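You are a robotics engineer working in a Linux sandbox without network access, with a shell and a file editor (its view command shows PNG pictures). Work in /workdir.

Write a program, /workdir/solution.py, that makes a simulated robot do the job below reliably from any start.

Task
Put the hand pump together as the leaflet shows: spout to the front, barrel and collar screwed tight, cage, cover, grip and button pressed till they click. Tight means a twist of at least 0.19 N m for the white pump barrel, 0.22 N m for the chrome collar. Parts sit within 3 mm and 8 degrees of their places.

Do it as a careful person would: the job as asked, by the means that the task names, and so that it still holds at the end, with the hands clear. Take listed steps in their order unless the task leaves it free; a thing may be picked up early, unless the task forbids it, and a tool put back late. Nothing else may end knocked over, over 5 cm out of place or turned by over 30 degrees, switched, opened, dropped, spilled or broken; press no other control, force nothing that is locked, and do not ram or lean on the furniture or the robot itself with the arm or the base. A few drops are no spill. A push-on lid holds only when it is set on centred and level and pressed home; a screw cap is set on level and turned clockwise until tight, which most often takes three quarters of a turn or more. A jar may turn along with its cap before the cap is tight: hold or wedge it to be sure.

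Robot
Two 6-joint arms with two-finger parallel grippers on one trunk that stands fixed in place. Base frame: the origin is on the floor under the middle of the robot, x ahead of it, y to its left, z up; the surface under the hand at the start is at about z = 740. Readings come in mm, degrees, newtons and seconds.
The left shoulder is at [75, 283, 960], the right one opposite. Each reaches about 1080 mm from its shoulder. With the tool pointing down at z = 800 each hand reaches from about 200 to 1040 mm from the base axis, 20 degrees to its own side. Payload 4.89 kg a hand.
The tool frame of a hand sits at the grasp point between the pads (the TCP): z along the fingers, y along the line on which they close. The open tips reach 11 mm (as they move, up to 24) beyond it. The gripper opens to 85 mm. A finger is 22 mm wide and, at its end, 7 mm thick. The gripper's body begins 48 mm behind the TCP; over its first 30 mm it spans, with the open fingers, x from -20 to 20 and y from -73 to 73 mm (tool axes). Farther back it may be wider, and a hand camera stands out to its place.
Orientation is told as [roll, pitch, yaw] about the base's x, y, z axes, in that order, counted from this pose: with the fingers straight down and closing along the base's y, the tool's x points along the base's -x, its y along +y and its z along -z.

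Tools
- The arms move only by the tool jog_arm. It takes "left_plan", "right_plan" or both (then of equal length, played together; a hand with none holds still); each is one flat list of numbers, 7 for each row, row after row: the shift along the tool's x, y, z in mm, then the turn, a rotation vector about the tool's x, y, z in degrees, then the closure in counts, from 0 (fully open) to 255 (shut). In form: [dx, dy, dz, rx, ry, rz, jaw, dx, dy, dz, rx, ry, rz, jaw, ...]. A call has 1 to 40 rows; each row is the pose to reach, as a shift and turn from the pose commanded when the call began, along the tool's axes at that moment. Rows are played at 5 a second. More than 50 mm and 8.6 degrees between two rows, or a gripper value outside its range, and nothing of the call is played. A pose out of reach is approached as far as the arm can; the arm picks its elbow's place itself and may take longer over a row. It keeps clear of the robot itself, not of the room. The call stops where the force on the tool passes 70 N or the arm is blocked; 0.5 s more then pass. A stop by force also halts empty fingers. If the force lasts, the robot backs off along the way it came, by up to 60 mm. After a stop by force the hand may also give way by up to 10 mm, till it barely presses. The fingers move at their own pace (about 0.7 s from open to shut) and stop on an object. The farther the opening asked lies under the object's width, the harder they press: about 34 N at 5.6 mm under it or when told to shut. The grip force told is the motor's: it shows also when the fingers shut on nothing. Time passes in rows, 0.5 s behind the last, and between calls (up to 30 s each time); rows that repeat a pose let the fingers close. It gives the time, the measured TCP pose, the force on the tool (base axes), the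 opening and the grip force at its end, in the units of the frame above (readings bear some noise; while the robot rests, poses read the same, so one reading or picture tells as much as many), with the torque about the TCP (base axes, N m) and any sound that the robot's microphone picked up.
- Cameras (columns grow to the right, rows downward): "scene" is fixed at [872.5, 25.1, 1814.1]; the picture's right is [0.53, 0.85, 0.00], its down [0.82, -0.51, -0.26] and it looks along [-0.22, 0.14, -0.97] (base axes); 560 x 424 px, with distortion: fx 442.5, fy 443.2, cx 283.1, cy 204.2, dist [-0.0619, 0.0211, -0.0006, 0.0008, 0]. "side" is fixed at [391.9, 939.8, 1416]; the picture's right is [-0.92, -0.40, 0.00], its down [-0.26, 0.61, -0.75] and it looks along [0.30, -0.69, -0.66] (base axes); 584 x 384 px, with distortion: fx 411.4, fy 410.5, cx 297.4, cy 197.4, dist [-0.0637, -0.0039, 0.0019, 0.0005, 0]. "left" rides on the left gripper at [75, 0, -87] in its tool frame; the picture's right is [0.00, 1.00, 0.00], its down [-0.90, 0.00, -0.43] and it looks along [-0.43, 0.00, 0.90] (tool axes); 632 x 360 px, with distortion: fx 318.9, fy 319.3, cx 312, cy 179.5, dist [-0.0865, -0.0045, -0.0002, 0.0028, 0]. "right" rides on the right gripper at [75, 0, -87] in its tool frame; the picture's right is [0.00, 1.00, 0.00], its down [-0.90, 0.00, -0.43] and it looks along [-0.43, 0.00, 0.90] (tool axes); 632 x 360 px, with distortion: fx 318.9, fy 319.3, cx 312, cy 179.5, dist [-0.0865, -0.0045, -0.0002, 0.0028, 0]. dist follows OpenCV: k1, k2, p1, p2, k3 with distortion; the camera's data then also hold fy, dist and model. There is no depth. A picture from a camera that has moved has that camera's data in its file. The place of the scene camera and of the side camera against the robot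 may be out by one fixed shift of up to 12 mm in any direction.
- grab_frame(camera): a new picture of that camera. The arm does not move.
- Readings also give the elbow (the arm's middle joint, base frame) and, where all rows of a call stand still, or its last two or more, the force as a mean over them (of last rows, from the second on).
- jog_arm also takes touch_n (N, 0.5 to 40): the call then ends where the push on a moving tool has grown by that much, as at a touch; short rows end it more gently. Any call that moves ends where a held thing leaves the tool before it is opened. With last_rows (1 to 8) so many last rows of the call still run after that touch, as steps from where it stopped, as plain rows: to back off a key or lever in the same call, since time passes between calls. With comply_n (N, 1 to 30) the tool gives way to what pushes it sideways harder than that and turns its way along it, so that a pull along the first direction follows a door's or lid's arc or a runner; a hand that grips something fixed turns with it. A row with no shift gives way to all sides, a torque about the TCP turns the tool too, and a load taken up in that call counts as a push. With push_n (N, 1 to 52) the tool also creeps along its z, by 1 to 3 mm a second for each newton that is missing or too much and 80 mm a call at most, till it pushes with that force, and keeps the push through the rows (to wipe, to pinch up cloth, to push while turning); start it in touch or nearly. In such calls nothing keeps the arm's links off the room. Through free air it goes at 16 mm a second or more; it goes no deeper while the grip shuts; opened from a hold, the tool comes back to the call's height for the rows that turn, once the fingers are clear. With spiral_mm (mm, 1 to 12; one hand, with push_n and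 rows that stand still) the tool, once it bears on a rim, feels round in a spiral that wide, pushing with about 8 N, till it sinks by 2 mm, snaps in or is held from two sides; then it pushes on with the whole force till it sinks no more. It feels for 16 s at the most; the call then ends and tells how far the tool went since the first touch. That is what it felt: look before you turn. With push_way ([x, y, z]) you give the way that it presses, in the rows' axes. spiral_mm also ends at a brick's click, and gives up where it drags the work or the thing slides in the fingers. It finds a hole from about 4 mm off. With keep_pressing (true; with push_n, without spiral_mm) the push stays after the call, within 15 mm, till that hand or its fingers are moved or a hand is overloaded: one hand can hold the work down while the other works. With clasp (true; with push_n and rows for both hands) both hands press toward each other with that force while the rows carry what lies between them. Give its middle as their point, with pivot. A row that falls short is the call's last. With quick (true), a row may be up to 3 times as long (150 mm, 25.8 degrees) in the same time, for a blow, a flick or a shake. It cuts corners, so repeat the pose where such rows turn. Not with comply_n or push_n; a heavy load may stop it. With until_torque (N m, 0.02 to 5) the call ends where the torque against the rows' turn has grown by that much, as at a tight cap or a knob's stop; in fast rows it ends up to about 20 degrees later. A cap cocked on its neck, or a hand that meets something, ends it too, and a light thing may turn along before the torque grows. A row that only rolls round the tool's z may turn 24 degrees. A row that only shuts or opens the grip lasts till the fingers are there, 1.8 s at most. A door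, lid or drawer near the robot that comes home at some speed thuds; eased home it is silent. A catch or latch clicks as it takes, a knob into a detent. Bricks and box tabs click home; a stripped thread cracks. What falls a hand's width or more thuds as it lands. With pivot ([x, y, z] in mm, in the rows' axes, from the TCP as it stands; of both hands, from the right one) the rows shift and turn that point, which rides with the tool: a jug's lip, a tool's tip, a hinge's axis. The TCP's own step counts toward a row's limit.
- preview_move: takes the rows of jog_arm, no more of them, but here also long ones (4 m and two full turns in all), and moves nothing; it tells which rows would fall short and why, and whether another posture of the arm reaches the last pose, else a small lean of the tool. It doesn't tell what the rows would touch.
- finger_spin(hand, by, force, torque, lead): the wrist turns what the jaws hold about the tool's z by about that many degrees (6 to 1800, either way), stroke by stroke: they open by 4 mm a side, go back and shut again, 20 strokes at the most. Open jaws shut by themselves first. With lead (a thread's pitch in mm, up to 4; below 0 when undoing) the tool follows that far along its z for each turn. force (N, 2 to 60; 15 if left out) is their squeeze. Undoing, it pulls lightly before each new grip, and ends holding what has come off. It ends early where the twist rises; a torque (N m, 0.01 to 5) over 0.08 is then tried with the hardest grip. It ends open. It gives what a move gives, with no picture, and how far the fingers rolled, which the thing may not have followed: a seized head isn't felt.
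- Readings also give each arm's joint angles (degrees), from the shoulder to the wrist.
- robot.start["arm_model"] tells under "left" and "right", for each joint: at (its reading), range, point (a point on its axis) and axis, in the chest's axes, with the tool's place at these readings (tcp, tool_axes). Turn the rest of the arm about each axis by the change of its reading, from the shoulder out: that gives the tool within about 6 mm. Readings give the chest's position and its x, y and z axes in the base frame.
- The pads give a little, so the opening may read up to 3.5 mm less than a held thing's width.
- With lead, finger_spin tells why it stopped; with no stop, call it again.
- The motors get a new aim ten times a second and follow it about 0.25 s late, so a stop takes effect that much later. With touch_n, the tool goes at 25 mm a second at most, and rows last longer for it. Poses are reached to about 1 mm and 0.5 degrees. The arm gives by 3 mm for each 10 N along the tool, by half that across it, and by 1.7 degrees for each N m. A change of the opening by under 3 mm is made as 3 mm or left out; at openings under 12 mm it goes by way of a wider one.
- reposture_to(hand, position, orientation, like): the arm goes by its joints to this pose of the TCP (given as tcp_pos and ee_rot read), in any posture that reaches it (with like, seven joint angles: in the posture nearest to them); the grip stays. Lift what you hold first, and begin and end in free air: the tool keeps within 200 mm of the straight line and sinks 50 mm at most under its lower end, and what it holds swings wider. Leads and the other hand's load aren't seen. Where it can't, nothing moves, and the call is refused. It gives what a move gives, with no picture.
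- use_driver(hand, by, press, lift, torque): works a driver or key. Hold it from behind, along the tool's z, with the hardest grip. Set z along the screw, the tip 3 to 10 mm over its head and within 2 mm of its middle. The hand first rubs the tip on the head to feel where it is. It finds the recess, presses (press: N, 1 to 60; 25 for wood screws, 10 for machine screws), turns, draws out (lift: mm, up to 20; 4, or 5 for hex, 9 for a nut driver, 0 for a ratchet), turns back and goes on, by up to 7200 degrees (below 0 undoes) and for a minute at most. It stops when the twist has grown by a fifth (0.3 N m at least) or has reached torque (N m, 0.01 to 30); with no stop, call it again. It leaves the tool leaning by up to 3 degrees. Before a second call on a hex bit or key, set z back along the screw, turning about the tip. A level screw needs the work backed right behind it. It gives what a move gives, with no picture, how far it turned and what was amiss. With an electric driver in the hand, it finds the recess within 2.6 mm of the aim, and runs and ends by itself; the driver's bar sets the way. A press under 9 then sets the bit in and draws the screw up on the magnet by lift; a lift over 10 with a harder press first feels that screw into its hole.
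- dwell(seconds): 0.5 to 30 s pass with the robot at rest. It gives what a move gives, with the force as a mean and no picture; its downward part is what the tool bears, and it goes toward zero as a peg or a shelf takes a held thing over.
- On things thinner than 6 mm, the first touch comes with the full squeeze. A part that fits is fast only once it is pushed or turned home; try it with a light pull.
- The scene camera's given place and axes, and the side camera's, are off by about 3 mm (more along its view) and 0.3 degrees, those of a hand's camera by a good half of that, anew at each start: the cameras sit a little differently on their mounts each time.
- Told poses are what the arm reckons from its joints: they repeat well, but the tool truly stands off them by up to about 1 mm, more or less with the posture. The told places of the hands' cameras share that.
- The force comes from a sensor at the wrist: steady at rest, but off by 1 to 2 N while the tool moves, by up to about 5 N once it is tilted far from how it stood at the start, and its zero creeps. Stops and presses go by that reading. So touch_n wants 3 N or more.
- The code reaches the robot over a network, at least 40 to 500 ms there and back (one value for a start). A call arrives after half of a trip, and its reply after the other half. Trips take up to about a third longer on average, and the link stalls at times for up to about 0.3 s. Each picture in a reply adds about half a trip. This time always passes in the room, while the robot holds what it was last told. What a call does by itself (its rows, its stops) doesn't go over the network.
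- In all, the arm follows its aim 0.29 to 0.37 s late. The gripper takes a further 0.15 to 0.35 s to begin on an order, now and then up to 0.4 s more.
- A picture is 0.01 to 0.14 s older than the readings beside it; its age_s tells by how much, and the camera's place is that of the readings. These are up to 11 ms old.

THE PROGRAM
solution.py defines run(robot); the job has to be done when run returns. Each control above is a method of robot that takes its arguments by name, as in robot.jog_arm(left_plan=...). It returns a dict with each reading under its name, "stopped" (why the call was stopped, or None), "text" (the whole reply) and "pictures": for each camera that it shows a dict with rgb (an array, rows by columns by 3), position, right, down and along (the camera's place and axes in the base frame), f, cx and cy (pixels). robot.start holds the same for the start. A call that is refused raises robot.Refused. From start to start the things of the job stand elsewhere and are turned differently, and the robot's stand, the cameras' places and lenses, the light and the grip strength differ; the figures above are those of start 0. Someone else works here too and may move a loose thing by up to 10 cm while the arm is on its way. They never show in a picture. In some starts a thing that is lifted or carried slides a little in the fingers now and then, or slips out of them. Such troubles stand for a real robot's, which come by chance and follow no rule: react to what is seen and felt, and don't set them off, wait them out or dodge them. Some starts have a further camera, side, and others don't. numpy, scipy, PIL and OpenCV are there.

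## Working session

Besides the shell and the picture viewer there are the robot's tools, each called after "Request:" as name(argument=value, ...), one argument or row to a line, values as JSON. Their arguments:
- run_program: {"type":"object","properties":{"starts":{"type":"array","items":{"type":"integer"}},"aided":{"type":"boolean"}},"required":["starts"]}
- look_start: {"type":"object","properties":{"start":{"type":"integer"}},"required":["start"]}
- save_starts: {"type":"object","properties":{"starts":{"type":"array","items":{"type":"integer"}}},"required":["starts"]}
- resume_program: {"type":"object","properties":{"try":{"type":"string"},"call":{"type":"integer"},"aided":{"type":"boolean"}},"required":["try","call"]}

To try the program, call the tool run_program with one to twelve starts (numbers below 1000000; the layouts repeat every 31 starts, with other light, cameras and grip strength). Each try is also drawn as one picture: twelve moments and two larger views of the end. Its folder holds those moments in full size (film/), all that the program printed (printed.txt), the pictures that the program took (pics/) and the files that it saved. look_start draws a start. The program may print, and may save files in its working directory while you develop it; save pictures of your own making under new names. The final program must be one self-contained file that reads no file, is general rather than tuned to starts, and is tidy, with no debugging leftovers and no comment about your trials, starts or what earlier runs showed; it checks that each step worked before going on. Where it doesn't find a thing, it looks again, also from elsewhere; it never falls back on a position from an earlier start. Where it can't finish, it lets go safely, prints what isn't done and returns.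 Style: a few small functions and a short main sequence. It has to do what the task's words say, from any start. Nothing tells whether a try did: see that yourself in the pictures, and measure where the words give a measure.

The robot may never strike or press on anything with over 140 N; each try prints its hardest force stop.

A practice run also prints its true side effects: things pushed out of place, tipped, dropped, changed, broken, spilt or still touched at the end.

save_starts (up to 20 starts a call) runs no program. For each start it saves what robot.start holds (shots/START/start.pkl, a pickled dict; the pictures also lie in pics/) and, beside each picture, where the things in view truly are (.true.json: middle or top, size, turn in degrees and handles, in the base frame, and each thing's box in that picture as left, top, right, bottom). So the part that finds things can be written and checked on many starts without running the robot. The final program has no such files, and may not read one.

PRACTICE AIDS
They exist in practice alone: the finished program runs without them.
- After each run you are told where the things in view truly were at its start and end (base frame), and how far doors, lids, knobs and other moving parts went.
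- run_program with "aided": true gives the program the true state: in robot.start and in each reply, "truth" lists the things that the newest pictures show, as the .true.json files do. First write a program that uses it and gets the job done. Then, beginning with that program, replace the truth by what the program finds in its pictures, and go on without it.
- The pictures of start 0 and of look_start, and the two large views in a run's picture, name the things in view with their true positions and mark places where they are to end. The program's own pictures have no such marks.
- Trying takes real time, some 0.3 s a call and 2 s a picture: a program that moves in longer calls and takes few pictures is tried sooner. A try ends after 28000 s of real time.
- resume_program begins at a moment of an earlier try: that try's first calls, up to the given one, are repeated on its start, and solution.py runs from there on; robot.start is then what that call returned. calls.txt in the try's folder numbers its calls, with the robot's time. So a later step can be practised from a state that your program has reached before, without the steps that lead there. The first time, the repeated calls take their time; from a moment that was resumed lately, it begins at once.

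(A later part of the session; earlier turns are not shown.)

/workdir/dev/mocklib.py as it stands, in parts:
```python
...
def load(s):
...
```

```bash
cd /workdir; for d in runs/050_*; do echo "== $d"; grep -E "FLIP|TROUBLE|Traceback" $d/log.txt 2>/dev/null | cut -c1-150 | sed 's/FLIP //'; done
```

```text
== runs/050_start1
[47 90s] ==== over button
[55 125s] at button at [893.2 -60.7 762.8] tilt 0.0 err [-0.8  0.3 -0.2] true tilt 0
[78 194s] at button at [647.   -8.9 755.7] tilt 90.0 err [ 0.   0.1 -0.3] true tilt 90
[98 246s] at button at [648.6  -8.1 746.8] tilt 180.0 err [-0.4 -0.1 -0.2] true tilt 180
[98 246s] ==== back button
[104 260s] at button at [648.4  -8.1 746.8] tilt 180.0 err [-0.6 -0.1 -0.2] true tilt 180
[126 318s] at button at [647.7  -7.6 755.7] tilt 90.0 err [-0.3 -0.6 -0.3] true tilt 90
[146 369s] at button at [647.9  -8.1 746.8] tilt 0.0 err [-0.1 -0.1 -0.2] true tilt 0
[146 369s] ==== over cover
[152 384s] at cover at [ 808.6 -113.6  759.5] tilt 0.0 err [ 0.6 -0.6  0.5] true tilt 0
[174 447s] at cover at [649.9 -80.2 751.9] tilt 90.0 err [-0.1 -0.2 -0.1] true tilt 90
[193 487s] at cover at [649.1 -80.4 751.5] tilt 180.0 err [ 0.1 -0.4 -0.5] true tilt 179
[193 487s] ==== back cover
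[199 501s] at cover at [648.8 -80.7 751.5] tilt 180.0 err [-0.2 -0.7 -0.5] true tilt 179
[221 563s] at cover at [650.6 -77.8 751.9] tilt 90.0 err [-0.4  0.2 -0.1] true tilt 90
[240 604s] at cover at [648.5 -80.  751.5] tilt 0.0 err [ 0.5 -0.   0.5] true tilt 0
[240 604s] ==== over bush
[246 619s] at bush at [705.8  39.8 755.8] tilt 0.0 err [-0.2 -0.2 -0.2] true tilt 0
[268 683s] at bush at [643.9  58.5 758.5] tilt 90.0 err [-0.1 -0.5  0.5] true tilt 90
[288 739s] at bush at [645.8  61.9 747.8] tilt 180.0 err [-0.2 -0.1 -0.2] true tilt 180
[288 739s] ==== back bush
[294 752s] at bush at [645.7  61.9 747.8] tilt 180.0 err [-0.3 -0.1 -0.2] true tilt 180
[316 812s] at bush at [647.   63.1 758.5] tilt 90.0 err [-0.   0.1 -0.5] true tilt 90
[336 857s] at bush at [649.6  62.4 747.8] tilt 0.0 err [-0.4 -0.6 -0.2] true tilt 0
[336 857s] ==== over grip
[342 872s] at grip at [704.8 324.6 750. ] tilt 0.0 err [-0.2 -0.4 -0. ] true tilt 0
[364 957s] at grip at [ 649.8 -154.3  763.3] tilt 90.0 err [-0.2 -0.3  0.3] true tilt 90
[385 1032s] at grip at [728.3 329.7 750. ] tilt 180.0 err [ 0.3 -0.3 -0. ] true tilt 180
[385 1032s] ==== back grip
[391 1052s] at grip at [728.2 329.7 750. ] tilt 180.0 err [ 0.2 -0.3 -0. ] true tilt 180
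[413 1128s] at grip at [ 635.9 -168.6  763.3] tilt 90.0 err [-0.1 -0.6 -0.7] true tilt 90
[434 1183s] at grip at [728.7 330.1 750. ] tilt 0.0 err [-0.3  0.1 -0. ] true tilt 0
== runs/050_start12
[47 97s] ==== over button
[55 135s] at button at [ 803.5 -100.1  762.8] tilt 0.0 err [-0.5  0.9 -0.2] true tilt 0
[78 207s] at button at [628.3  71.7 755.7] tilt 90.0 err [ 0.3  0.7 -0.3] true tilt 90
[98 268s] at button at [786.2 348.2 746.8] tilt 180.0 err [ 0.2  0.2 -0.2] true tilt 180
[98 268s] ==== back button
[104 282s] at button at [786.3 348.4 746.8] tilt 180.0 err [ 0.3  0.4 -0.2] true tilt 180
[124 334s] at button at [760.4 363.9 755.7] tilt 90.0 err [-0.6  0.9 -0.3] true tilt 90
[131 362s] !! TROUBLE the fingers met something on their way to the button ['pick']
[131 362s] trouble the fingers met something on their way to the button
[139 379s] at button at [760.2 363.8 755.7] tilt 90.0 err [-0.8  0.8 -0.3] true tilt 90
[162 441s] at button at [764.8 361.8 746.8] tilt 0.0 err [-0.2  0.8 -0.2] true tilt 0
[162 441s] ==== over bush
[202 533s] at bush at [877.  124.8 747.8] tilt 0.0 err [ 0.   0.8 -0.2] true tilt 0
[224 598s] at bush at [691.7 -50.9 766.5] tilt 90.0 err [ 0.7  0.1 -0.5] true tilt 90
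[244 662s] at bush at [659.2 305.9 747.8] tilt 180.0 err [ 0.2  0.9 -0.2] true tilt 179
[244 662s] ==== back bush
[250 677s] at bush at [659.1 305.8 747.8] tilt 180.0 err [ 0.1  0.8 -0.2] true tilt 179
[270 731s] at bush at [659.1 307.6 758.5] tilt 90.0 err [ 0.1  0.6 -0.5] true tilt 90
[290 782s] at bush at [658.6 305.6 747.8] tilt 0.0 err [-0.4  0.6 -0.2] true tilt 0
[290 782s] ==== over cover
[308 826s] at cover at [ 786.9 -194.6  759.5] tilt 0.0 err [0.9 0.4 0.5] true tilt 0
[330 912s] at cover at [629.8  73.4 751.9] tilt 90.0 err [ 0.8  0.4 -0.1] true tilt 90
[350 961s] at cover at [628.1  77.9 751.5] tilt 180.0 err [ 0.1 -0.1 -0.5] true tilt 180
[350 961s] ==== back cover
[356 975s] at cover at [628.3  77.8 751.5] tilt 0.0 err [ 0.3 -0.2 -0.5] true tilt 180
[356 975s] ==== over grip
[362 994s] at grip at [736.3 286.3 750. ] tilt 0.0 err [ 0.3  0.3 -0. ] true tilt 0
[382 1066s] at grip at [749.6 285.9 763.3] tilt 90.0 err [-0.4  0.9 -0.7] true tilt 90
[402 1118s] at grip at [748.3 288.2 763.3] tilt 90.0 err [ 0.3  0.2 -0.7] true tilt 90
[422 1171s] at grip at [749.1 288.8 750. ] tilt 180.0 err [ 0.1  0.8 -0. ] true tilt 180
[422 1171s] ==== back grip
[428 1187s] at grip at [749.1 288.7 750. ] tilt 180.0 err [ 0.1  0.7 -0. ] true tilt 180
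[448 1252s] at grip at [743.1 294.8 763.3] tilt 90.0 err [ 0.1  0.8 -0.7] true tilt 90
[468 1304s] at grip at [754.4 312.3 763.3] tilt 90.0 err [ 1.4  1.3 -0.7] true tilt 90
[488 1355s] at grip at [749.2 288.2 750. ] tilt 0.0 err [ 0.2  0.2 -0. ] true tilt 0
== runs/050_start18
[47 93s] ==== over button
[55 130s] at button at [ 829.5 -159.7  762.8] tilt 0.0 err [ 0.5  0.3 -0.2] true tilt 0
[78 198s] at button at [632.5  11.  755.7] tilt 90.0 err [-0.5 -0.  -0.3] true tilt 90
[98 253s] at button at [731.2 288.7 746.8] tilt 180.0 err [ 0.2 -0.3 -0.2] true tilt 180
[98 253s] ==== back button
[104 267s] at button at [731.3 288.6 746.8] tilt 180.0 err [ 0.3 -0.4 -0.2] true tilt 180
[126 331s] at button at [630.3   6.5 755.7] tilt 90.0 err [ 0.3  0.5 -0.3] true tilt 90
[146 385s] at button at [728.9 286.3 746.8] tilt 0.0 err [-0.1  0.3 -0.2] true tilt 0
[146 385s] ==== over collar
[152 402s] at collar at [815. -95. 765.] tilt 0.0 err [-0. -0. -0.] true tilt 0
[174 467s] at collar at [631.    8.6 764. ] tilt 90.0 err [ 0.  -0.4 -0. ] true tilt 90
[194 513s] at collar at [668.5 335.9 757. ] tilt 0.0 err [-0.5 -0.1 -0. ] true tilt 180
[214 564s] at collar at [666.8 317.3 764. ] tilt 90.0 err [-0.2  0.3 -0. ] true tilt 90
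[234 609s] at collar at [668.5 336.2 757. ] tilt 0.0 err [-0.5  0.2 -0. ] true tilt 180
[247 644s] trouble not turned
[256 664s] at collar at [668.9 331.1 764. ] tilt 90.0 err [-0.1  0.1  1. ] true tilt 90
[258 672s] !! TROUBLE the collar is no longer where it was ['pick']
[258 672s] trouble the collar is no longer where it was
[265 688s] at collar at [667.9 331.4 764. ] tilt 90.0 err [-1.1  0.4  1. ] true tilt 90
[285 731s] at collar at [668.9 335.5 757. ] tilt 0.0 err [-0.1  0.5 -0. ] true tilt 180
[305 782s] at collar at [669.1 338.1 764. ] tilt 90.0 err [ 0.1  0.1 -0. ] true tilt 90
[325 825s] at collar at [669. 336. 757.] tilt 0.0 err [-0. -0. -0.] true tilt 0
[345 895s] at collar at [668.9 336.1 764. ] tilt 90.0 err [-0.1  0.1 -0. ] true tilt 90
[358 923s] trouble not turned
[360 925s] ==== back collar
[367 943s] at collar at [667.6 335.5 757. ] tilt 0.0 err [-0.4 -0.5 -1. ] true tilt 180
[367 943s] ==== over valve
== runs/050_start2017
[47 90s] ==== over button
[55 126s] at button at [ 811.  -166.9  762.8] tilt 0.0 err [-0.  -0.9 -0.2] true tilt 0
[78 195s] at button at [642.4   7.3 755.7] tilt 90.0 err [-0.6 -0.7 -0.3] true tilt 90
[98 248s] at button at [643.1   7.1 746.8] tilt 180.0 err [-0.9  0.1 -0.2] true tilt 180
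[98 248s] ==== back button
[104 262s] at button at [643.    7.1 746.8] tilt 180.0 err [-1.   0.1 -0.2] true tilt 180
[126 324s] at button at [639.2   3.  755.7] tilt 90.0 err [-0.8 -0.  -0.3] true tilt 90
[146 378s] at button at [642.5   6.2 746.8] tilt 0.0 err [-0.5 -0.8 -0.2] true tilt 0
[146 378s] ==== over valve
[153 398s] at valve at [ 814.6 -274.4  756.8] tilt 0.0 err [-0.4 -0.4 -0.2] true tilt 0
[175 459s] at valve at [702.4   5.6 746.5] tilt 90.0 err [-0.6 -0.4  0.5] true tilt 90
[195 508s] at valve at [702.6 300.4 746.5] tilt 90.0 err [-0.4 -0.6  0.5] true tilt 90
[215 550s] at valve at [698.4 302.  746.5] tilt 90.0 err [0.4 0.  0.5] true tilt 90
[235 594s] at valve at [700.3 302.  746.5] tilt 90.0 err [ 0.3 -0.   0.5] true tilt 90
[248 622s] trouble not turned
[255 636s] at valve at [700.  301.5 746.5] tilt 90.0 err [ 0.  -0.5  0.5] true tilt 90
[275 679s] at valve at [700.7 302.1 746.5] tilt 90.0 err [-0.3 -0.9  0.5] true tilt 90
[295 722s] at valve at [700.6 302.3 746.5] tilt 90.0 err [ 0.6 -0.7  0.5] true tilt 90
[315 764s] at valve at [699.8 302.2 746.5] tilt 90.0 err [-0.2 -0.8  0.5] true tilt 90
[335 806s] at valve at [700.2 302.  746.5] tilt 90.0 err [ 0.2 -0.   0.5] true tilt 90
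[348 833s] trouble not turned
[355 848s] at valve at [700.  301.5 746.5] tilt 90.0 err [-0.  -0.5  0.5] true tilt 90
[375 889s] at valve at [700.2 301.9 746.5] tilt 90.0 err [ 0.2 -0.1  0.5] true tilt 90
[395 954s] at valve at [700.5 302.2 746.5] tilt 90.0 err [-0.5 -0.8  0.5] true tilt 90
[415 996s] at valve at [700.3 301.1 746.5] tilt 90.0 err [ 0.3 -0.9  0.5] true tilt 90
[435 1052s] at valve at [697.5 301.6 746.5] tilt 90.0 err [-0.5 -0.4  0.5] true tilt 90
[448 1094s] trouble not turned
[448 1094s] ==== back valve
[455 1110s] at valve at [698.4 301.5 746.5] tilt 90.0 err [ 0.4 -0.5  0.5] true tilt 90
[475 1162s] at valve at [698.4 301.4 748.8] tilt 0.0 err [ 0.4 -0.6 -0.2] true tilt 0
[475 1162s] ==== over barrel
[481 1178s] at barrel at [655.9 183.2 785. ] tilt 0.0 err [-0.1  0.2 -0. ] true tilt 0
[501 1243s] at barrel at [654.3 234.2 766.8] tilt 99.0 err [-0.7  0.2 -0.2] true tilt 99
[521 1300s] at barrel at [666.1 162.1 785. ] tilt 180.0 err [ 0.1  0.1 -0. ] true tilt 180
[521 1300s] ==== back barrel
[527 1316s] at barrel at [666.  162.2 785. ] tilt 180.0 err [ 0.   0.2 -0. ] true tilt 180
[547 1368s] at barrel at [668.  165.6 766.8] tilt 99.0 err [-0.  -0.4  0.8] true tilt 99
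[567 1417s] at barrel at [667.6 153.  785. ] tilt 0.0 err [-0.4  0.  -0. ] true tilt 0
[567 1417s] ==== over grip
[573 1433s] at grip at [740.5 228.4 750. ] tilt 0.0 err [-0.5 -0.6 -0. ] true tilt 0
[595 1502s] at grip at [616.3  38.6 763.3] tilt 90.0 err [-0.7 -0.4 -0.7] true tilt 90
[615 1549s] at grip at [732.9 242.1 750. ] tilt 180.0 err [-0.1  0.1 -1. ] true tilt 177
[615 1549s] ==== back grip
[621 1565s] at grip at [733.  242.4 750. ] tilt 180.0 err [ 0.   0.4 -1. ] true tilt 177
[643 1633s] at grip at [620.8  47.2 763.3] tilt 90.0 err [-0.2  0.2 -0.7] true tilt 90
[663 1680s] at grip at [733.3 242.7 750. ] tilt 0.0 err [ 0.3 -0.3 -0. ] true tilt 0
== runs/050_start22
[47 88s] ==== over button
[55 123s] at button at [ 829.4 -160.7  762.8] tilt 0.0 err [ 0.4 -0.7 -0.2] true tilt 0
[78 189s] at button at [628.7   4.5 755.7] tilt 90.0 err [ 0.7 -0.5 -0.3] true tilt 90
[98 245s] at button at [736.8 260.9 746.8] tilt 180.0 err [ 0.8 -0.1 -0.2] true tilt 180
[98 245s] ==== back button
[104 258s] at button at [736.7 261.  746.8] tilt 180.0 err [ 0.7 -0.  -0.2] true tilt 180
[126 320s] at button at [631.6   7.1 755.7] tilt 90.0 err [ 0.6  0.1 -0.3] true tilt 90
[146 374s] at button at [737.3 260.3 746.8] tilt 0.0 err [ 0.3 -0.7 -0.2] true tilt 0
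[146 374s] ==== over cage
[152 390s] at cage at [ 673.  -140.4  758.6] tilt 0.0 err [ 0.  -0.4 -0.4] true tilt 0
[174 449s] at cage at [631.3   5.4 753.1] tilt 90.0 err [ 0.3 -0.6  0.1] true tilt 90
[194 496s] at cage at [774.  322.  750.7] tilt 0.0 err [ 0.  -0.  -0.3] true tilt 180
[216 561s] at cage at [633.3   4.8 753.1] tilt 90.0 err [ 0.3 -0.2  0.1] true tilt 90
[236 608s] at cage at [774.9 320.7 750.6] tilt 0.0 err [-0.1 -0.3 -0.4] true tilt 0
[250 652s] trouble not turned
[258 673s] at cage at [628.1   3.6 753.1] tilt 90.0 err [ 0.1 -0.4  0.1] true tilt 90
[278 721s] at cage at [773.8 321.9 750.7] tilt 0.0 err [-0.2 -0.1 -0.3] true tilt 180
[281 742s] !! TROUBLE the cage is no longer where it was ['pick']
[281 742s] trouble the cage is no longer where it was
[301 787s] at cage at [793.6 225.6 750.7] tilt 0.0 err [ 19.6 -96.4  -0.3] true tilt 180
[323 849s] at cage at [629.2   2.9 753.1] tilt 90.0 err [ 0.2 -0.1  0.1] true tilt 89
[346 921s] at cage at [630.7   5.6 750.7] tilt 0.0 err [-0.3 -0.4 -0.3] true tilt 180
[369 984s] at cage at [630.9   5.2 753.1] tilt 90.0 err [-0.1  0.2  0.1] true tilt 90
[392 1043s] at cage at [630.4   6.  750.7] tilt 0.0 err [ 0.4  0.  -0.3] true tilt 180
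[407 1105s] trouble not turned
[407 1105s] ==== back cage
[415 1128s] at cage at [630.8   6.1 753.1] tilt 90.0 err [-0.2  0.1  0.1] true tilt 90
[435 1179s] at cage at [774.9 321.6 750.6] tilt 0.0 err [ 0.9 -0.4 -0.4] true tilt 0
[435 1179s] ==== over grip
[441 1196s] at grip at [671.2 310.  750. ] tilt 0.0 err [ 0.2 -0.  -0. ] true tilt 0
[463 1273s] at grip at [629.9   5.9 763.3] tilt 90.0 err [-0.1 -0.1 -0.7] true tilt 90
[483 1324s] at grip at [665.2 280.7 750. ] tilt 180.0 err [ 0.2 -0.3 -0. ] true tilt 180
[483 1324s] ==== back grip
[489 1338s] at grip at [665.1 280.8 750. ] tilt 180.0 err [ 0.1 -0.2 -0. ] true tilt 180
[512 1410s] at grip at [629.6   4.6 763.3] tilt 90.0 err [ 0.6 -0.4 -0.7] true tilt 90
[532 1460s] at grip at [664.5 280.2 750. ] tilt 0.0 err [ 0.5  0.2 -0. ] true tilt 0
[532 1460s] ==== over collar
[538 1477s] at collar at [824.4 -80.5 765. ] tilt 0.0 err [ 0.4 -0.5 -0. ] true tilt 0
[560 1542s] at collar at [613.9 -18.5 764. ] tilt 90.0 err [ 0.9 -0.5 -0. ] true tilt 90
[579 1588s] at collar at [785.  199.5 757. ] tilt 180.0 err [ 1.   0.5 -0. ] true tilt 180
[579 1588s] ==== back collar
[585 1602s] at collar at [784.8 199.3 757. ] tilt 180.0 err [ 0.8  0.3 -0. ] true tilt 180
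[607 1667s] at collar at [627.8   2.9 764. ] tilt 90.0 err [-0.2 -0.1  0. ] true tilt 90
[626 1712s] at collar at [784.2 199.7 757. ] tilt 0.0 err [ 0.2 -0.3 -0. ] true tilt 0
== runs/050_start24
[47 100s] ==== over button
[55 137s] at button at [788.9 -87.3 760.7] tilt 24.9 err [ 0.9 -0.3 -0.3] true tilt 26
[75 194s] at button at [739.7 331.8 755.7] tilt 90.0 err [ 0.7 -0.2 -0.3] true tilt 90
[95 250s] at button at [735.1 332.5 746.8] tilt 180.0 err [ 0.1 -0.5 -0.2] true tilt 180
[95 250s] ==== back button
[101 265s] at button at [735.1 332.6 746.8] tilt 180.0 err [ 0.1 -0.4 -0.2] true tilt 180
[123 332s] at button at [627.5  90.5 755.7] tilt 90.0 err [ 0.5 -0.5 -0.3] true tilt 90
[143 390s] at button at [725.5 329.6 746.8] tilt 0.0 err [ 0.5 -0.4 -0.2] true tilt 0
[143 390s] ==== over grip
[149 406s] at grip at [718.7 452.  750. ] tilt 0.0 err [ 0.7  0.  -0. ] true tilt 0
[169 458s] at grip at [727.8 425.1 763.3] tilt 90.0 err [-0.2  0.1  0.3] true tilt 90
[189 504s] at grip at [722.5 418.6 750. ] tilt 180.0 err [ 0.5  0.6 -0. ] true tilt 179
[189 504s] ==== back grip
[195 519s] at grip at [722.5 418.6 750. ] tilt 180.0 err [ 0.5  0.6 -0. ] true tilt 179
[215 573s] at grip at [726.5 416.6 763.3] tilt 90.0 err [ 0.5 -0.4 -0.7] true tilt 90
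[235 619s] at grip at [734.6 422.4 750. ] tilt 0.0 err [0.6 0.4 0. ] true tilt 0
[235 619s] ==== over cover
[253 664s] at cover at [ 791.6 -163.1  759.5] tilt 0.0 err [ 0.6 -0.1  0.5] true tilt 0
[276 734s] at cover at [ 722.5 -127.7  759.9] tilt 90.0 err [ 0.5  0.3 -0.1] true tilt 90
[296 783s] at cover at [636.1 107.5 751.5] tilt 180.0 err [ 0.1 -0.5 -0.5] true tilt 180
[296 783s] ==== back cover
[302 798s] at cover at [636.1 107.6 751.5] tilt 180.0 err [ 0.1 -0.4 -0.5] true tilt 180
[322 854s] at cover at [653.7 326.6 751.9] tilt 90.0 err [-0.3 -0.4 -0.1] true tilt 90
[342 928s] at cover at [654.5 329.8 751.5] tilt 0.0 err [ 0.5 -0.2  0.5] true tilt 0
[342 928s] ==== over valve
[349 948s] at valve at [974.7 -13.6 748.8] tilt 0.0 err [-0.3  0.4 -0.2] true tilt 0
[370 1025s] at valve at [664.2 393.5 746.5] tilt 90.0 err [ 0.2 -0.5 -0.5] true tilt 90
[390 1085s] at valve at [664.6 396.4 746.5] tilt 90.0 err [0.6 0.4 0.5] true tilt 90
[410 1135s] at valve at [658.5 400.3 746.5] tilt 90.0 err [0.5 0.3 0.5] true tilt 90
[430 1184s] at valve at [657.7 400.1 746.5] tilt 90.0 err [0.7 0.1 0.5] true tilt 90
[443 1222s] trouble not turned
[450 1239s] at valve at [657.9 399.7 746.5] tilt 90.0 err [-0.1 -0.3  0.5] true tilt 90
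[470 1294s] at valve at [658.1 400.  746.5] tilt 90.0 err [ 0.1 -0.   0.5] true tilt 90
[490 1343s] at valve at [658.3 399.8 746.5] tilt 90.0 err [ 0.3 -0.2  0.5] true tilt 90
[510 1394s] at valve at [658.1 399.6 746.5] tilt 90.0 err [ 0.1 -0.4  0.5] true tilt 90
[530 1443s] at valve at [657.8 400.  746.5] tilt 90.0 err [ 0.8 -0.   0.5] true tilt 90
[543 1474s] trouble not turned
[550 1491s] at valve at [658.3 399.9 746.5] tilt 90.0 err [ 0.3 -0.1  0.5] true tilt 90
[570 1540s] at valve at [657.9 399.4 746.5] tilt 90.0 err [-0.1  0.4  0.5] true tilt 90
[590 1589s] at valve at [658.3 400.4 746.5] tilt 90.0 err [0.3 0.4 0.5] true tilt 90
[610 1638s] at valve at [658.  399.9 746.5] tilt 90.0 err [ 0.  -0.1  0.5] true tilt 90
[630 1686s] at valve at [657.9 399.8 746.5] tilt 90.0 err [ 0.9 -0.2  0.5] true tilt 90
[643 1718s] trouble not turned
[643 1718s] ==== back valve
[650 1735s] at valve at [658.1 400.2 746.5] tilt 90.0 err [0.1 0.2 0.5] true tilt 90
[670 1790s] at valve at [657.5 399.9 748.8] tilt 0.0 err [ 0.5 -0.1 -0.2] true tilt 0
== runs/050_start3
[47 92s] ==== over button
[55 127s] at button at [893.9 -35.7 762.8] tilt 0.0 err [-0.1  0.3 -0.2] true tilt 0
[78 197s] at button at [676.1 -26.3 755.7] tilt 90.0 err [ 0.1 -0.3 -0.3] true tilt 90
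[98 253s] at button at [680.1  81.4 746.8] tilt 180.0 err [-0.9 -0.6 -0.2] true tilt 180
[98 253s] ==== back button
[104 266s] at button at [680.2  81.5 746.8] tilt 180.0 err [-0.8 -0.5 -0.2] true tilt 180
[126 330s] at button at [677.7 -25.8 755.7] tilt 90.0 err [-0.3  0.2 -0.3] true tilt 90
[146 386s] at button at [679.9  81.3 746.8] tilt 0.0 err [-0.1 -0.7 -0.2] true tilt 0
[146 386s] ==== over grip
[152 402s] at grip at [732.6 386.4 750. ] tilt 0.0 err [-0.4 -0.6  0. ] true tilt 0
[174 466s] at grip at [675.3 -30.1 763.3] tilt 90.0 err [ 0.3 -0.1 -0.7] true tilt 90
[194 516s] at grip at [722.2 383.9 750. ] tilt 180.0 err [ 0.2 -0.1 -0. ] true tilt 180
[194 516s] ==== back grip
[200 530s] at grip at [722.1 383.8 750. ] tilt 180.0 err [ 0.1 -0.2 -0. ] true tilt 180
[222 594s] at grip at [673.3 -30.7 763.3] tilt 90.0 err [ 0.3  0.3 -0.7] true tilt 90
[242 644s] at grip at [721.6 384.5 750. ] tilt 0.0 err [-0.4 -0.5  0. ] true tilt 0
[242 644s] ==== over cover
[249 666s] at cover at [ 825.7 -202.3  751.5] tilt 0.0 err [-0.3 -0.3  0.5] true tilt 0
[271 729s] at cover at [678.  -24.5 751.9] tilt 90.0 err [-0.  -0.5 -0.1] true tilt 90
[291 785s] at cover at [677.5 131.5 751.5] tilt 180.0 err [-0.5 -0.5 -0.5] true tilt 180
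[291 785s] ==== back cover
[297 798s] at cover at [677.4 131.5 751.5] tilt 180.0 err [-0.6 -0.5 -0.5] true tilt 180
[319 881s] at cover at [677.1 -26.8 751.9] tilt 90.0 err [-0.9  0.2 -0.1] true tilt 90
[339 928s] at cover at [678.1 131.5 751.5] tilt 0.0 err [ 0.1 -0.5  0.5] true tilt 0
[339 928s] ==== over spout
[345 945s] at spout at [731.4 481.9 758. ] tilt 0.0 err [-0.6 -0.1 -0. ] true tilt 0
== runs/050_start7
[47 94s] ==== over button
[55 130s] at button at [ 748.  -165.1  762.8] tilt 0.0 err [-1.  -1.1 -0.2] true tilt 0
[78 200s] at button at [585.3   4.6 755.7] tilt 90.0 err [ 0.3 -0.4 -0.3] true tilt 90
[98 254s] at button at [584.4   7.5 746.8] tilt 180.0 err [ 0.4 -0.5 -0.2] true tilt 180
[98 254s] ==== back button
[104 268s] at button at [584.3   7.1 746.8] tilt 180.0 err [ 0.3 -0.9 -0.2] true tilt 180
[126 331s] at button at [581.7   4.3 755.7] tilt 90.0 err [ 0.7 -0.7 -0.3] true tilt 90
[146 384s] at button at [588.7   7.7 746.8] tilt 0.0 err [-0.3 -0.3 -0.2] true tilt 0
[146 384s] ==== over spout
[152 400s] at spout at [655.8 387.8 758. ] tilt 0.0 err [ 0.8 -0.2 -0. ] true tilt 0
[288 672s] !! TROUBLE the spout is nowhere to be seen ['locate']
[288 672s] lost the spout is nowhere to be seen
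[288 672s] ==== over collar
[295 700s] at collar at [ 738.  -106.2  765. ] tilt 0.0 err [ 0.  -1.2 -0. ] true tilt 0
[298 722s] !! TROUBLE the collar is no longer where it was ['pick']
[298 722s] trouble the collar is no longer where it was
[318 769s] at collar at [744.1 -75.8 765. ] tilt 0.0 err [ 0.1 -0.8 -0. ] true tilt 0
[341 848s] at collar at [576.4  68.7 764. ] tilt 90.0 err [ 0.4 -0.3 -0. ] true tilt 90
[361 894s] at collar at [717.  336.4 757. ] tilt 180.0 err [ 1.   0.4 -0. ] true tilt 180
[361 894s] ==== back collar
[367 906s] at collar at [717.2 336.5 757. ] tilt 180.0 err [ 1.2  0.5 -0. ] true tilt 180
[389 975s] at collar at [577.7  73.5 764. ] tilt 90.0 err [ 0.7 -0.5 -0. ] true tilt 90
[410 1034s] at collar at [716.2 336.5 757. ] tilt 0.0 err [ 1.2 -0.5 -0. ] true tilt 0
[410 1034s] ==== over barrel
[416 1050s] at barrel at [668.7 193.  785. ] tilt 0.0 err [ 0.7  0.  -0. ] true tilt 0
[438 1124s] at barrel at [621.4 156.7 766.8] tilt 99.0 err [ 0.4 -0.3  0.8] true tilt 99
[458 1177s] at barrel at [615.9 154.2 785. ] tilt 180.0 err [ 0.9 -0.8 -0. ] true tilt 180
[458 1177s] ==== back barrel
[464 1196s] at barrel at [616.  154.2 785. ] tilt 180.0 err [ 1.  -0.8 -0. ] true tilt 180
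[487 1267s] at barrel at [615.4 152.8 766.8] tilt 99.0 err [ 0.4 -0.2 -0.2] true tilt 99
[507 1317s] at barrel at [616.9 154.  785. ] tilt 0.0 err [ 0.9 -1.  -0. ] true tilt 0
```

```bash
cd /workdir
cat dev/crops.py dev/att.py dev/ev_close.py dev/dbg_close.py dev/byp.sh; grep -E "examine" runs/050_start22/log.txt | grep cage | head -12; grep -E "examine" runs/050_start12/log.txt | grep cover; ls runs/050_start18 runs/050_start3; grep -v "^\[.*\]      \." runs/050_start7/log.txt | sed -n '/over spout/,/over collar/p' | cut -c1-200 | head -30
```

```text
import sys; sys.path[:0]=['/workdir/dev']
from lib import *
# crops.py part half run:n,n,n run:n...   (part centre from truth if there, else from belief)
part,half=PART[sys.argv[1]],float(sys.argv[2]); ims=[]
for arg in sys.argv[3:]:
    run,ns=arg.split(':'); V,info,room,at=recorded(run)
    for n in map(int,ns.split(',')):
        v=V[n]; e=info[n]; T=e['tool']@e['load'][1] if e['load'] else e['parts'].get(part.name)
        c=np.array(e['truth'][part.name]['centre'])-[0,.8,0] if part.name in e['truth'] else carry(T,part.shape.middle)
        im=crop(v,v.rgb,c,half,250,[(part.shape,T,(255,0,255))]*(T is not None and bool(int(__import__('os').environ.get('O',0)))))
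        cv2.putText(im,f"{run[:3]}.{run[9:]} {n}",(3,12),0,0.45,(255,255,0),1); ims.append(im)
k=min(5,len(ims)); ims+=[0*ims[0]]*(-len(ims)%k)
Image.fromarray(np.vstack([np.hstack(ims[i:i+k]) for i in range(0,len(ims),k)])).save('/tmp/s.png')
import sys; sys.path[:0]=['/workdir/dev']
from lib import *
RUNS=[f'026_start{s}' for s in (29,54,59,31,40,45,39,44,48,51)]+[f'025_start{s}' for s in (0,13,20,29,4,14,26,27,12,25)]*int(__import__('os').environ.get('ALL',0))
def closeups(run):
    V,info,room,at=recorded(run)
    for p in PARTS:
        ns=[n for n,e in info.items() if e.get('target')==p.name][:3]
        if ns and p.name in info[ns[-1]]['truth'] and (len(sys.argv)<3 or p.name in sys.argv[1:-1]):
            views=[V[n] for n in ns]; at(ns[-1]); yield p,views,info[ns[-1]]['truth'][p.name],room
if __name__=='__main__':
  for k,run in list(enumerate(RUNS))[int(sys.argv[-1])::2]:
    for p,views,t,room in closeups(run):
        c=np.array(t['centre']); out=[]
        for name,rots in zip('ULF' if p is not SPOUT else 'UF',attitudes(p)):
            best=[]
            for R in rots:
                T=fit(p.shape,pose(c-R@p.shape.middle,R),views,(4,4,3,10,10,10),(7,5,3,2,2))
                best.append((likeness(p,T,views),tilt(T),np.degrees(np.arctan2(T[1,2],T[0,2]))))
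            best.sort(reverse=True); b=best[0]; out.append(f"{name}{b[0]:.2f}/{b[1]:.0f}")
            if name=='L' and 60<t['tilt']<120: out.append('az%.0f '%b[2]+'next %.2f/%.0f'%next(((x[0],x[2]) for x in best if abs((x[2]-b[2]+180)%360-180)>40)))
        print(PARTS.index(p)*100+k,p.name,run[9:],'t%d'%t['tilt'],*out,flush=True)
import sys; sys.path[:0]=['/workdir/dev']
from att import *
for k,run in list(enumerate(RUNS))[int(sys.argv[-1])::2]:
    for p,views,t,room in closeups(run):
        c=np.array(t['centre']); point=carry(room.parts[p],p.shape.middle); t0=time.time()
        if norm(point-c)>15: print(PARTS.index(p)*100+k,p.name,run[9:]+': moved'); continue
        lifts=np.unique(room.tops[norm(AREA-point[:2])<p.shape.radius+4])
        l,T=examine(p,room.parts[p],views,lifts); e=carry(T,p.shape.middle)-c; tl=tilt(T)*(p is not BALL); tt=t['tilt']*(p is not BALL)
        if p.thin: tl,tt=min(tl,180-tl),min(tt,180-tt)
        out=f"{l:.2f}"+(f" t{tl:.0f}/{tt}" if abs(tl-tt)>1.5 else '')+(f" az{np.degrees(np.arctan2(T[1,2],T[0,2])):.0f}" if p is COVER and tt>60 else '')+(f" e{e.round(1)}" if norm(e)>1.8 else '')+(f' {time.time()-t0:.0f}s' if k==0 else '')
        print(PARTS.index(p)*100+k,p.name,run[9:]+':',out,flush=True)
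import sys; sys.path[:0]=['/workdir/dev']; jobs=sys.argv[1:]; sys.argv=['x','0']
from att import *
ims=[]
for job in jobs:
    run,name=job.split(':'); sys.argv[:]=['x',name,'0']
    for p,views,t,room in closeups(run):
        c=np.array(t['centre']); point=carry(room.parts[p],p.coloured.middle)
        region=(norm(AREA-point[:2])<22+0.2*p.shape.radius)&room.table
        rests={lift: region & grown(room.tops == lift, 12) for lift in (0, 8, 16)}
        found=sorted(candidates([o for o in PARTS if o.colour==p.colour],views,rests,2),key=lambda o:-o[0]); print(job,t['tilt'],point-c)
        for sc,q,T in found[:5]:
            likeness(q,T,views); print('  ',q.name,'%.2f'%sc,carry(T,q.shape.middle)-c,'t%.0f'%tilt(T),np.round(LOG,2))
        T=next((T for _,q,T in found if q is p),None)
        ims+=[crop(v,v.rgb,c,1.5*p.shape.radius,300,[(p.shape,T,(255,0,255))]*(T is not None)) for v in views]
ims+=[0*ims[0]]*(-len(ims)%4)
Image.fromarray(np.vstack([np.hstack(ims[i:i+4]) for i in range(0,len(ims),4)])).save('/tmp/s.png')
cut -d' ' -f2- | awk '{if($1!=l){printf "\n%s: ",$1; l=$1}; $1=""; printf "%s |",$0}'
[152 390s]   examine 0.90 cage at [ 673.  -140.4  758.6] tilt 0.0 err [ 0.  -0.4 -0.4] true tilt 0
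[152 390s]   examine 0.90 cage at [ 673.1 -140.4  758.6] tilt 0.0 err [ 0.1 -0.4 -0.4] true tilt 0
[174 449s]   examine 0.81 cage at [631.3   5.4 753.1] tilt 90.0 err [ 0.3 -0.6  0.1] true tilt 90
[174 449s]   examine 0.81 cage at [631.2   5.4 753.1] tilt 90.0 err [ 0.2 -0.6  0.1] true tilt 90
[194 496s]   examine 0.92 cage at [774.  322.  750.7] tilt 0.0 err [ 0.  -0.  -0.3] true tilt 180
[194 496s]   examine 0.92 cage at [774.  322.  750.7] tilt 0.0 err [ 0.  -0.  -0.3] true tilt 180
[216 561s]   examine 0.79 cage at [633.3   4.8 753.1] tilt 90.0 err [ 0.3 -0.2  0.1] true tilt 90
[216 561s]   examine 0.78 cage at [633.5   4.7 753.1] tilt 90.0 err [ 0.5 -0.3  0.1] true tilt 90
[236 608s]   examine 0.99 cage at [774.9 320.8 750.6] tilt 0.0 err [-0.1 -0.2 -0.4] true tilt 0
[236 608s]   examine 0.99 cage at [774.9 320.7 750.6] tilt 0.0 err [-0.1 -0.3 -0.4] true tilt 0
[258 673s]   examine 0.84 cage at [628.1   3.6 753.1] tilt 90.0 err [ 0.1 -0.4  0.1] true tilt 90
[258 673s]   examine 0.84 cage at [628.1   3.6 753.1] tilt 90.0 err [ 0.1 -0.4  0.1] true tilt 90
[296 799s]   examine -0.72 cover at [ 726.9 -166.8  759.5] tilt 0.0 err [-59.1  28.2   0.5] true tilt 0
[308 826s]   examine 0.70 cover at [ 786.9 -194.6  759.5] tilt 0.0 err [0.9 0.4 0.5] true tilt 0
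[308 826s]   examine 0.70 cover at [ 786.9 -194.6  759.5] tilt 0.0 err [0.9 0.4 0.5] true tilt 0
[330 912s]   examine 0.72 cover at [629.8  73.4 751.9] tilt 90.0 err [ 0.8  0.4 -0.1] true tilt 90
[330 912s]   examine 0.64 cover at [629.7  73.3 751.9] tilt 90.0 err [ 0.7  0.3 -0.1] true tilt 90
[350 961s]   examine 0.68 cover at [628.1  77.9 751.5] tilt 180.0 err [ 0.1 -0.1 -0.5] true tilt 180
[350 961s]   examine 0.62 cover at [628.3  77.8 751.5] tilt 0.0 err [ 0.3 -0.2 -0.5] true tilt 180
[356 975s]   examine 0.64 cover at [628.3  77.8 751.5] tilt 0.0 err [ 0.3 -0.2 -0.5] true tilt 180
[356 975s]   examine 0.64 cover at [628.3  77.8 751.5] tilt 0.0 err [ 0.3 -0.2 -0.5] true tilt 180
runs/050_start18:
log.txt
pics
printed.txt
rec.pkl
solution.py

runs/050_start3:
log.txt
pics
printed.txt
rec.pkl
solution.py
[146 384s] FLIP ==== over spout
[152 400s]   examine 0.61 spout at [655.8 387.8 758. ] tilt 0.0 err [ 0.8 -0.2 -0. ] true tilt 0
[152 400s]   examine 0.61 spout at [655.9 387.8 758. ] tilt 0.0 err [ 0.9 -0.2 -0. ] true tilt 0
[152 400s] located spout at [655.8 387.8 758. ] tilt 0.0 err [ 0.8 -0.2 -0. ] true tilt 0
[152 400s] FLIP at spout at [655.8 387.8 758. ] tilt 0.0 err [ 0.8 -0.2 -0. ] true tilt 0
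[152 400s] pick left spout lean 38 tool tilt 37 [ 6.9 -1.8 30.3]
[159 421s] set_down left [679.9 382.7 768. ] tilt 90
[161 425s]   hold spout at [692.3 396.  837.1] tilt 90.3 err [ 0.3 -0.   0.1] true tilt 90 changed [0. 0. 0. 0. 0. 0.]
[172 449s]   examine -0.67 spout at [697.  390.1 802.5] tilt 0.0 err [-44.   55.1  41.5] true tilt 90
[200 494s] survey found 12
[222 540s] survey found 12
[244 583s] survey found 12
[266 628s] survey found 12
[288 672s] survey found 12
[288 672s] !! TROUBLE the spout is nowhere to be seen ['locate']
[288 672s] FLIP lost the spout is nowhere to be seen
[288 672s] FLIP ==== over collar
```

```bash
cd /workdir; python3 - <<'E'
import pickle
for r,a,b in (('050_start22',146,236),('050_start18',146,194),('050_start12',330,356),('050_start7',152,175)):
    try: d=pickle.load(open(f'runs/{r}/rec.pkl','rb'))
    except Exception as e: print(r,e); continue
    print(r,[(e['n'],e['by']) for e in d['views'] if a<=e['n']<=b], max(e['n'] for e in d['views']))
E
```

```text
050_start22 [(146, 'look_at'), (148, 'look_at'), (150, 'look_at'), (152, 'look_at'), (155, 'pick'), (162, 'check_hold'), (169, 'look_at'), (171, 'look_at'), (174, 'look_at'), (176, 'pick'), (183, 'check_hold'), (189, 'look_at'), (191, 'look_at'), (194, 'look_at'), (197, 'pick'), (204, 'check_hold'), (211, 'look_at'), (213, 'look_at'), (216, 'look_at'), (218, 'pick'), (225, 'check_hold'), (231, 'look_at'), (233, 'look_at'), (236, 'look_at')] 626
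050_start18 [(146, 'look_at'), (148, 'look_at'), (150, 'look_at'), (152, 'look_at'), (155, 'pick'), (162, 'check_hold'), (169, 'look_at'), (171, 'look_at'), (174, 'look_at'), (176, 'pick'), (183, 'check_hold'), (189, 'look_at'), (191, 'look_at'), (194, 'look_at')] 367
050_start12 [(330, 'look_at'), (332, 'pick'), (339, 'check_hold'), (345, 'look_at'), (347, 'look_at'), (350, 'look_at'), (352, 'look_at'), (354, 'look_at'), (356, 'look_at')] 488
050_start7 [(152, 'look_at'), (154, 'pick'), (161, 'check_hold'), (167, 'look_at'), (169, 'look_at'), (172, 'look_at'), (174, 'look_at')] 507
```

```bash
cd /workdir; python3 dev/crops.py cage 28 050_start22:189,191,194,231,233,236,169,171,174; cp /tmp/s.png /tmp/a.png; python3 dev/crops.py collar 42 050_start18:189,191,194,148,150,152,169,171,174; cp /tmp/s.png /tmp/b.png;  python3 dev/crops.py cover 28 050_start12:352,354,356,345,347; cp /tmp/s.png /tmp/c.png; python3 dev/crops.py spout 110 050_start7:161,167,169,172,174; python3 - <<'E'
from PIL import Image; import numpy as np
Image.fromarray(np.vstack([np.array(Image.open(f'/tmp/{n}.png')) for n in 'abcs'])).save('/tmp/s.png')
E
```

```text
(no output)
```

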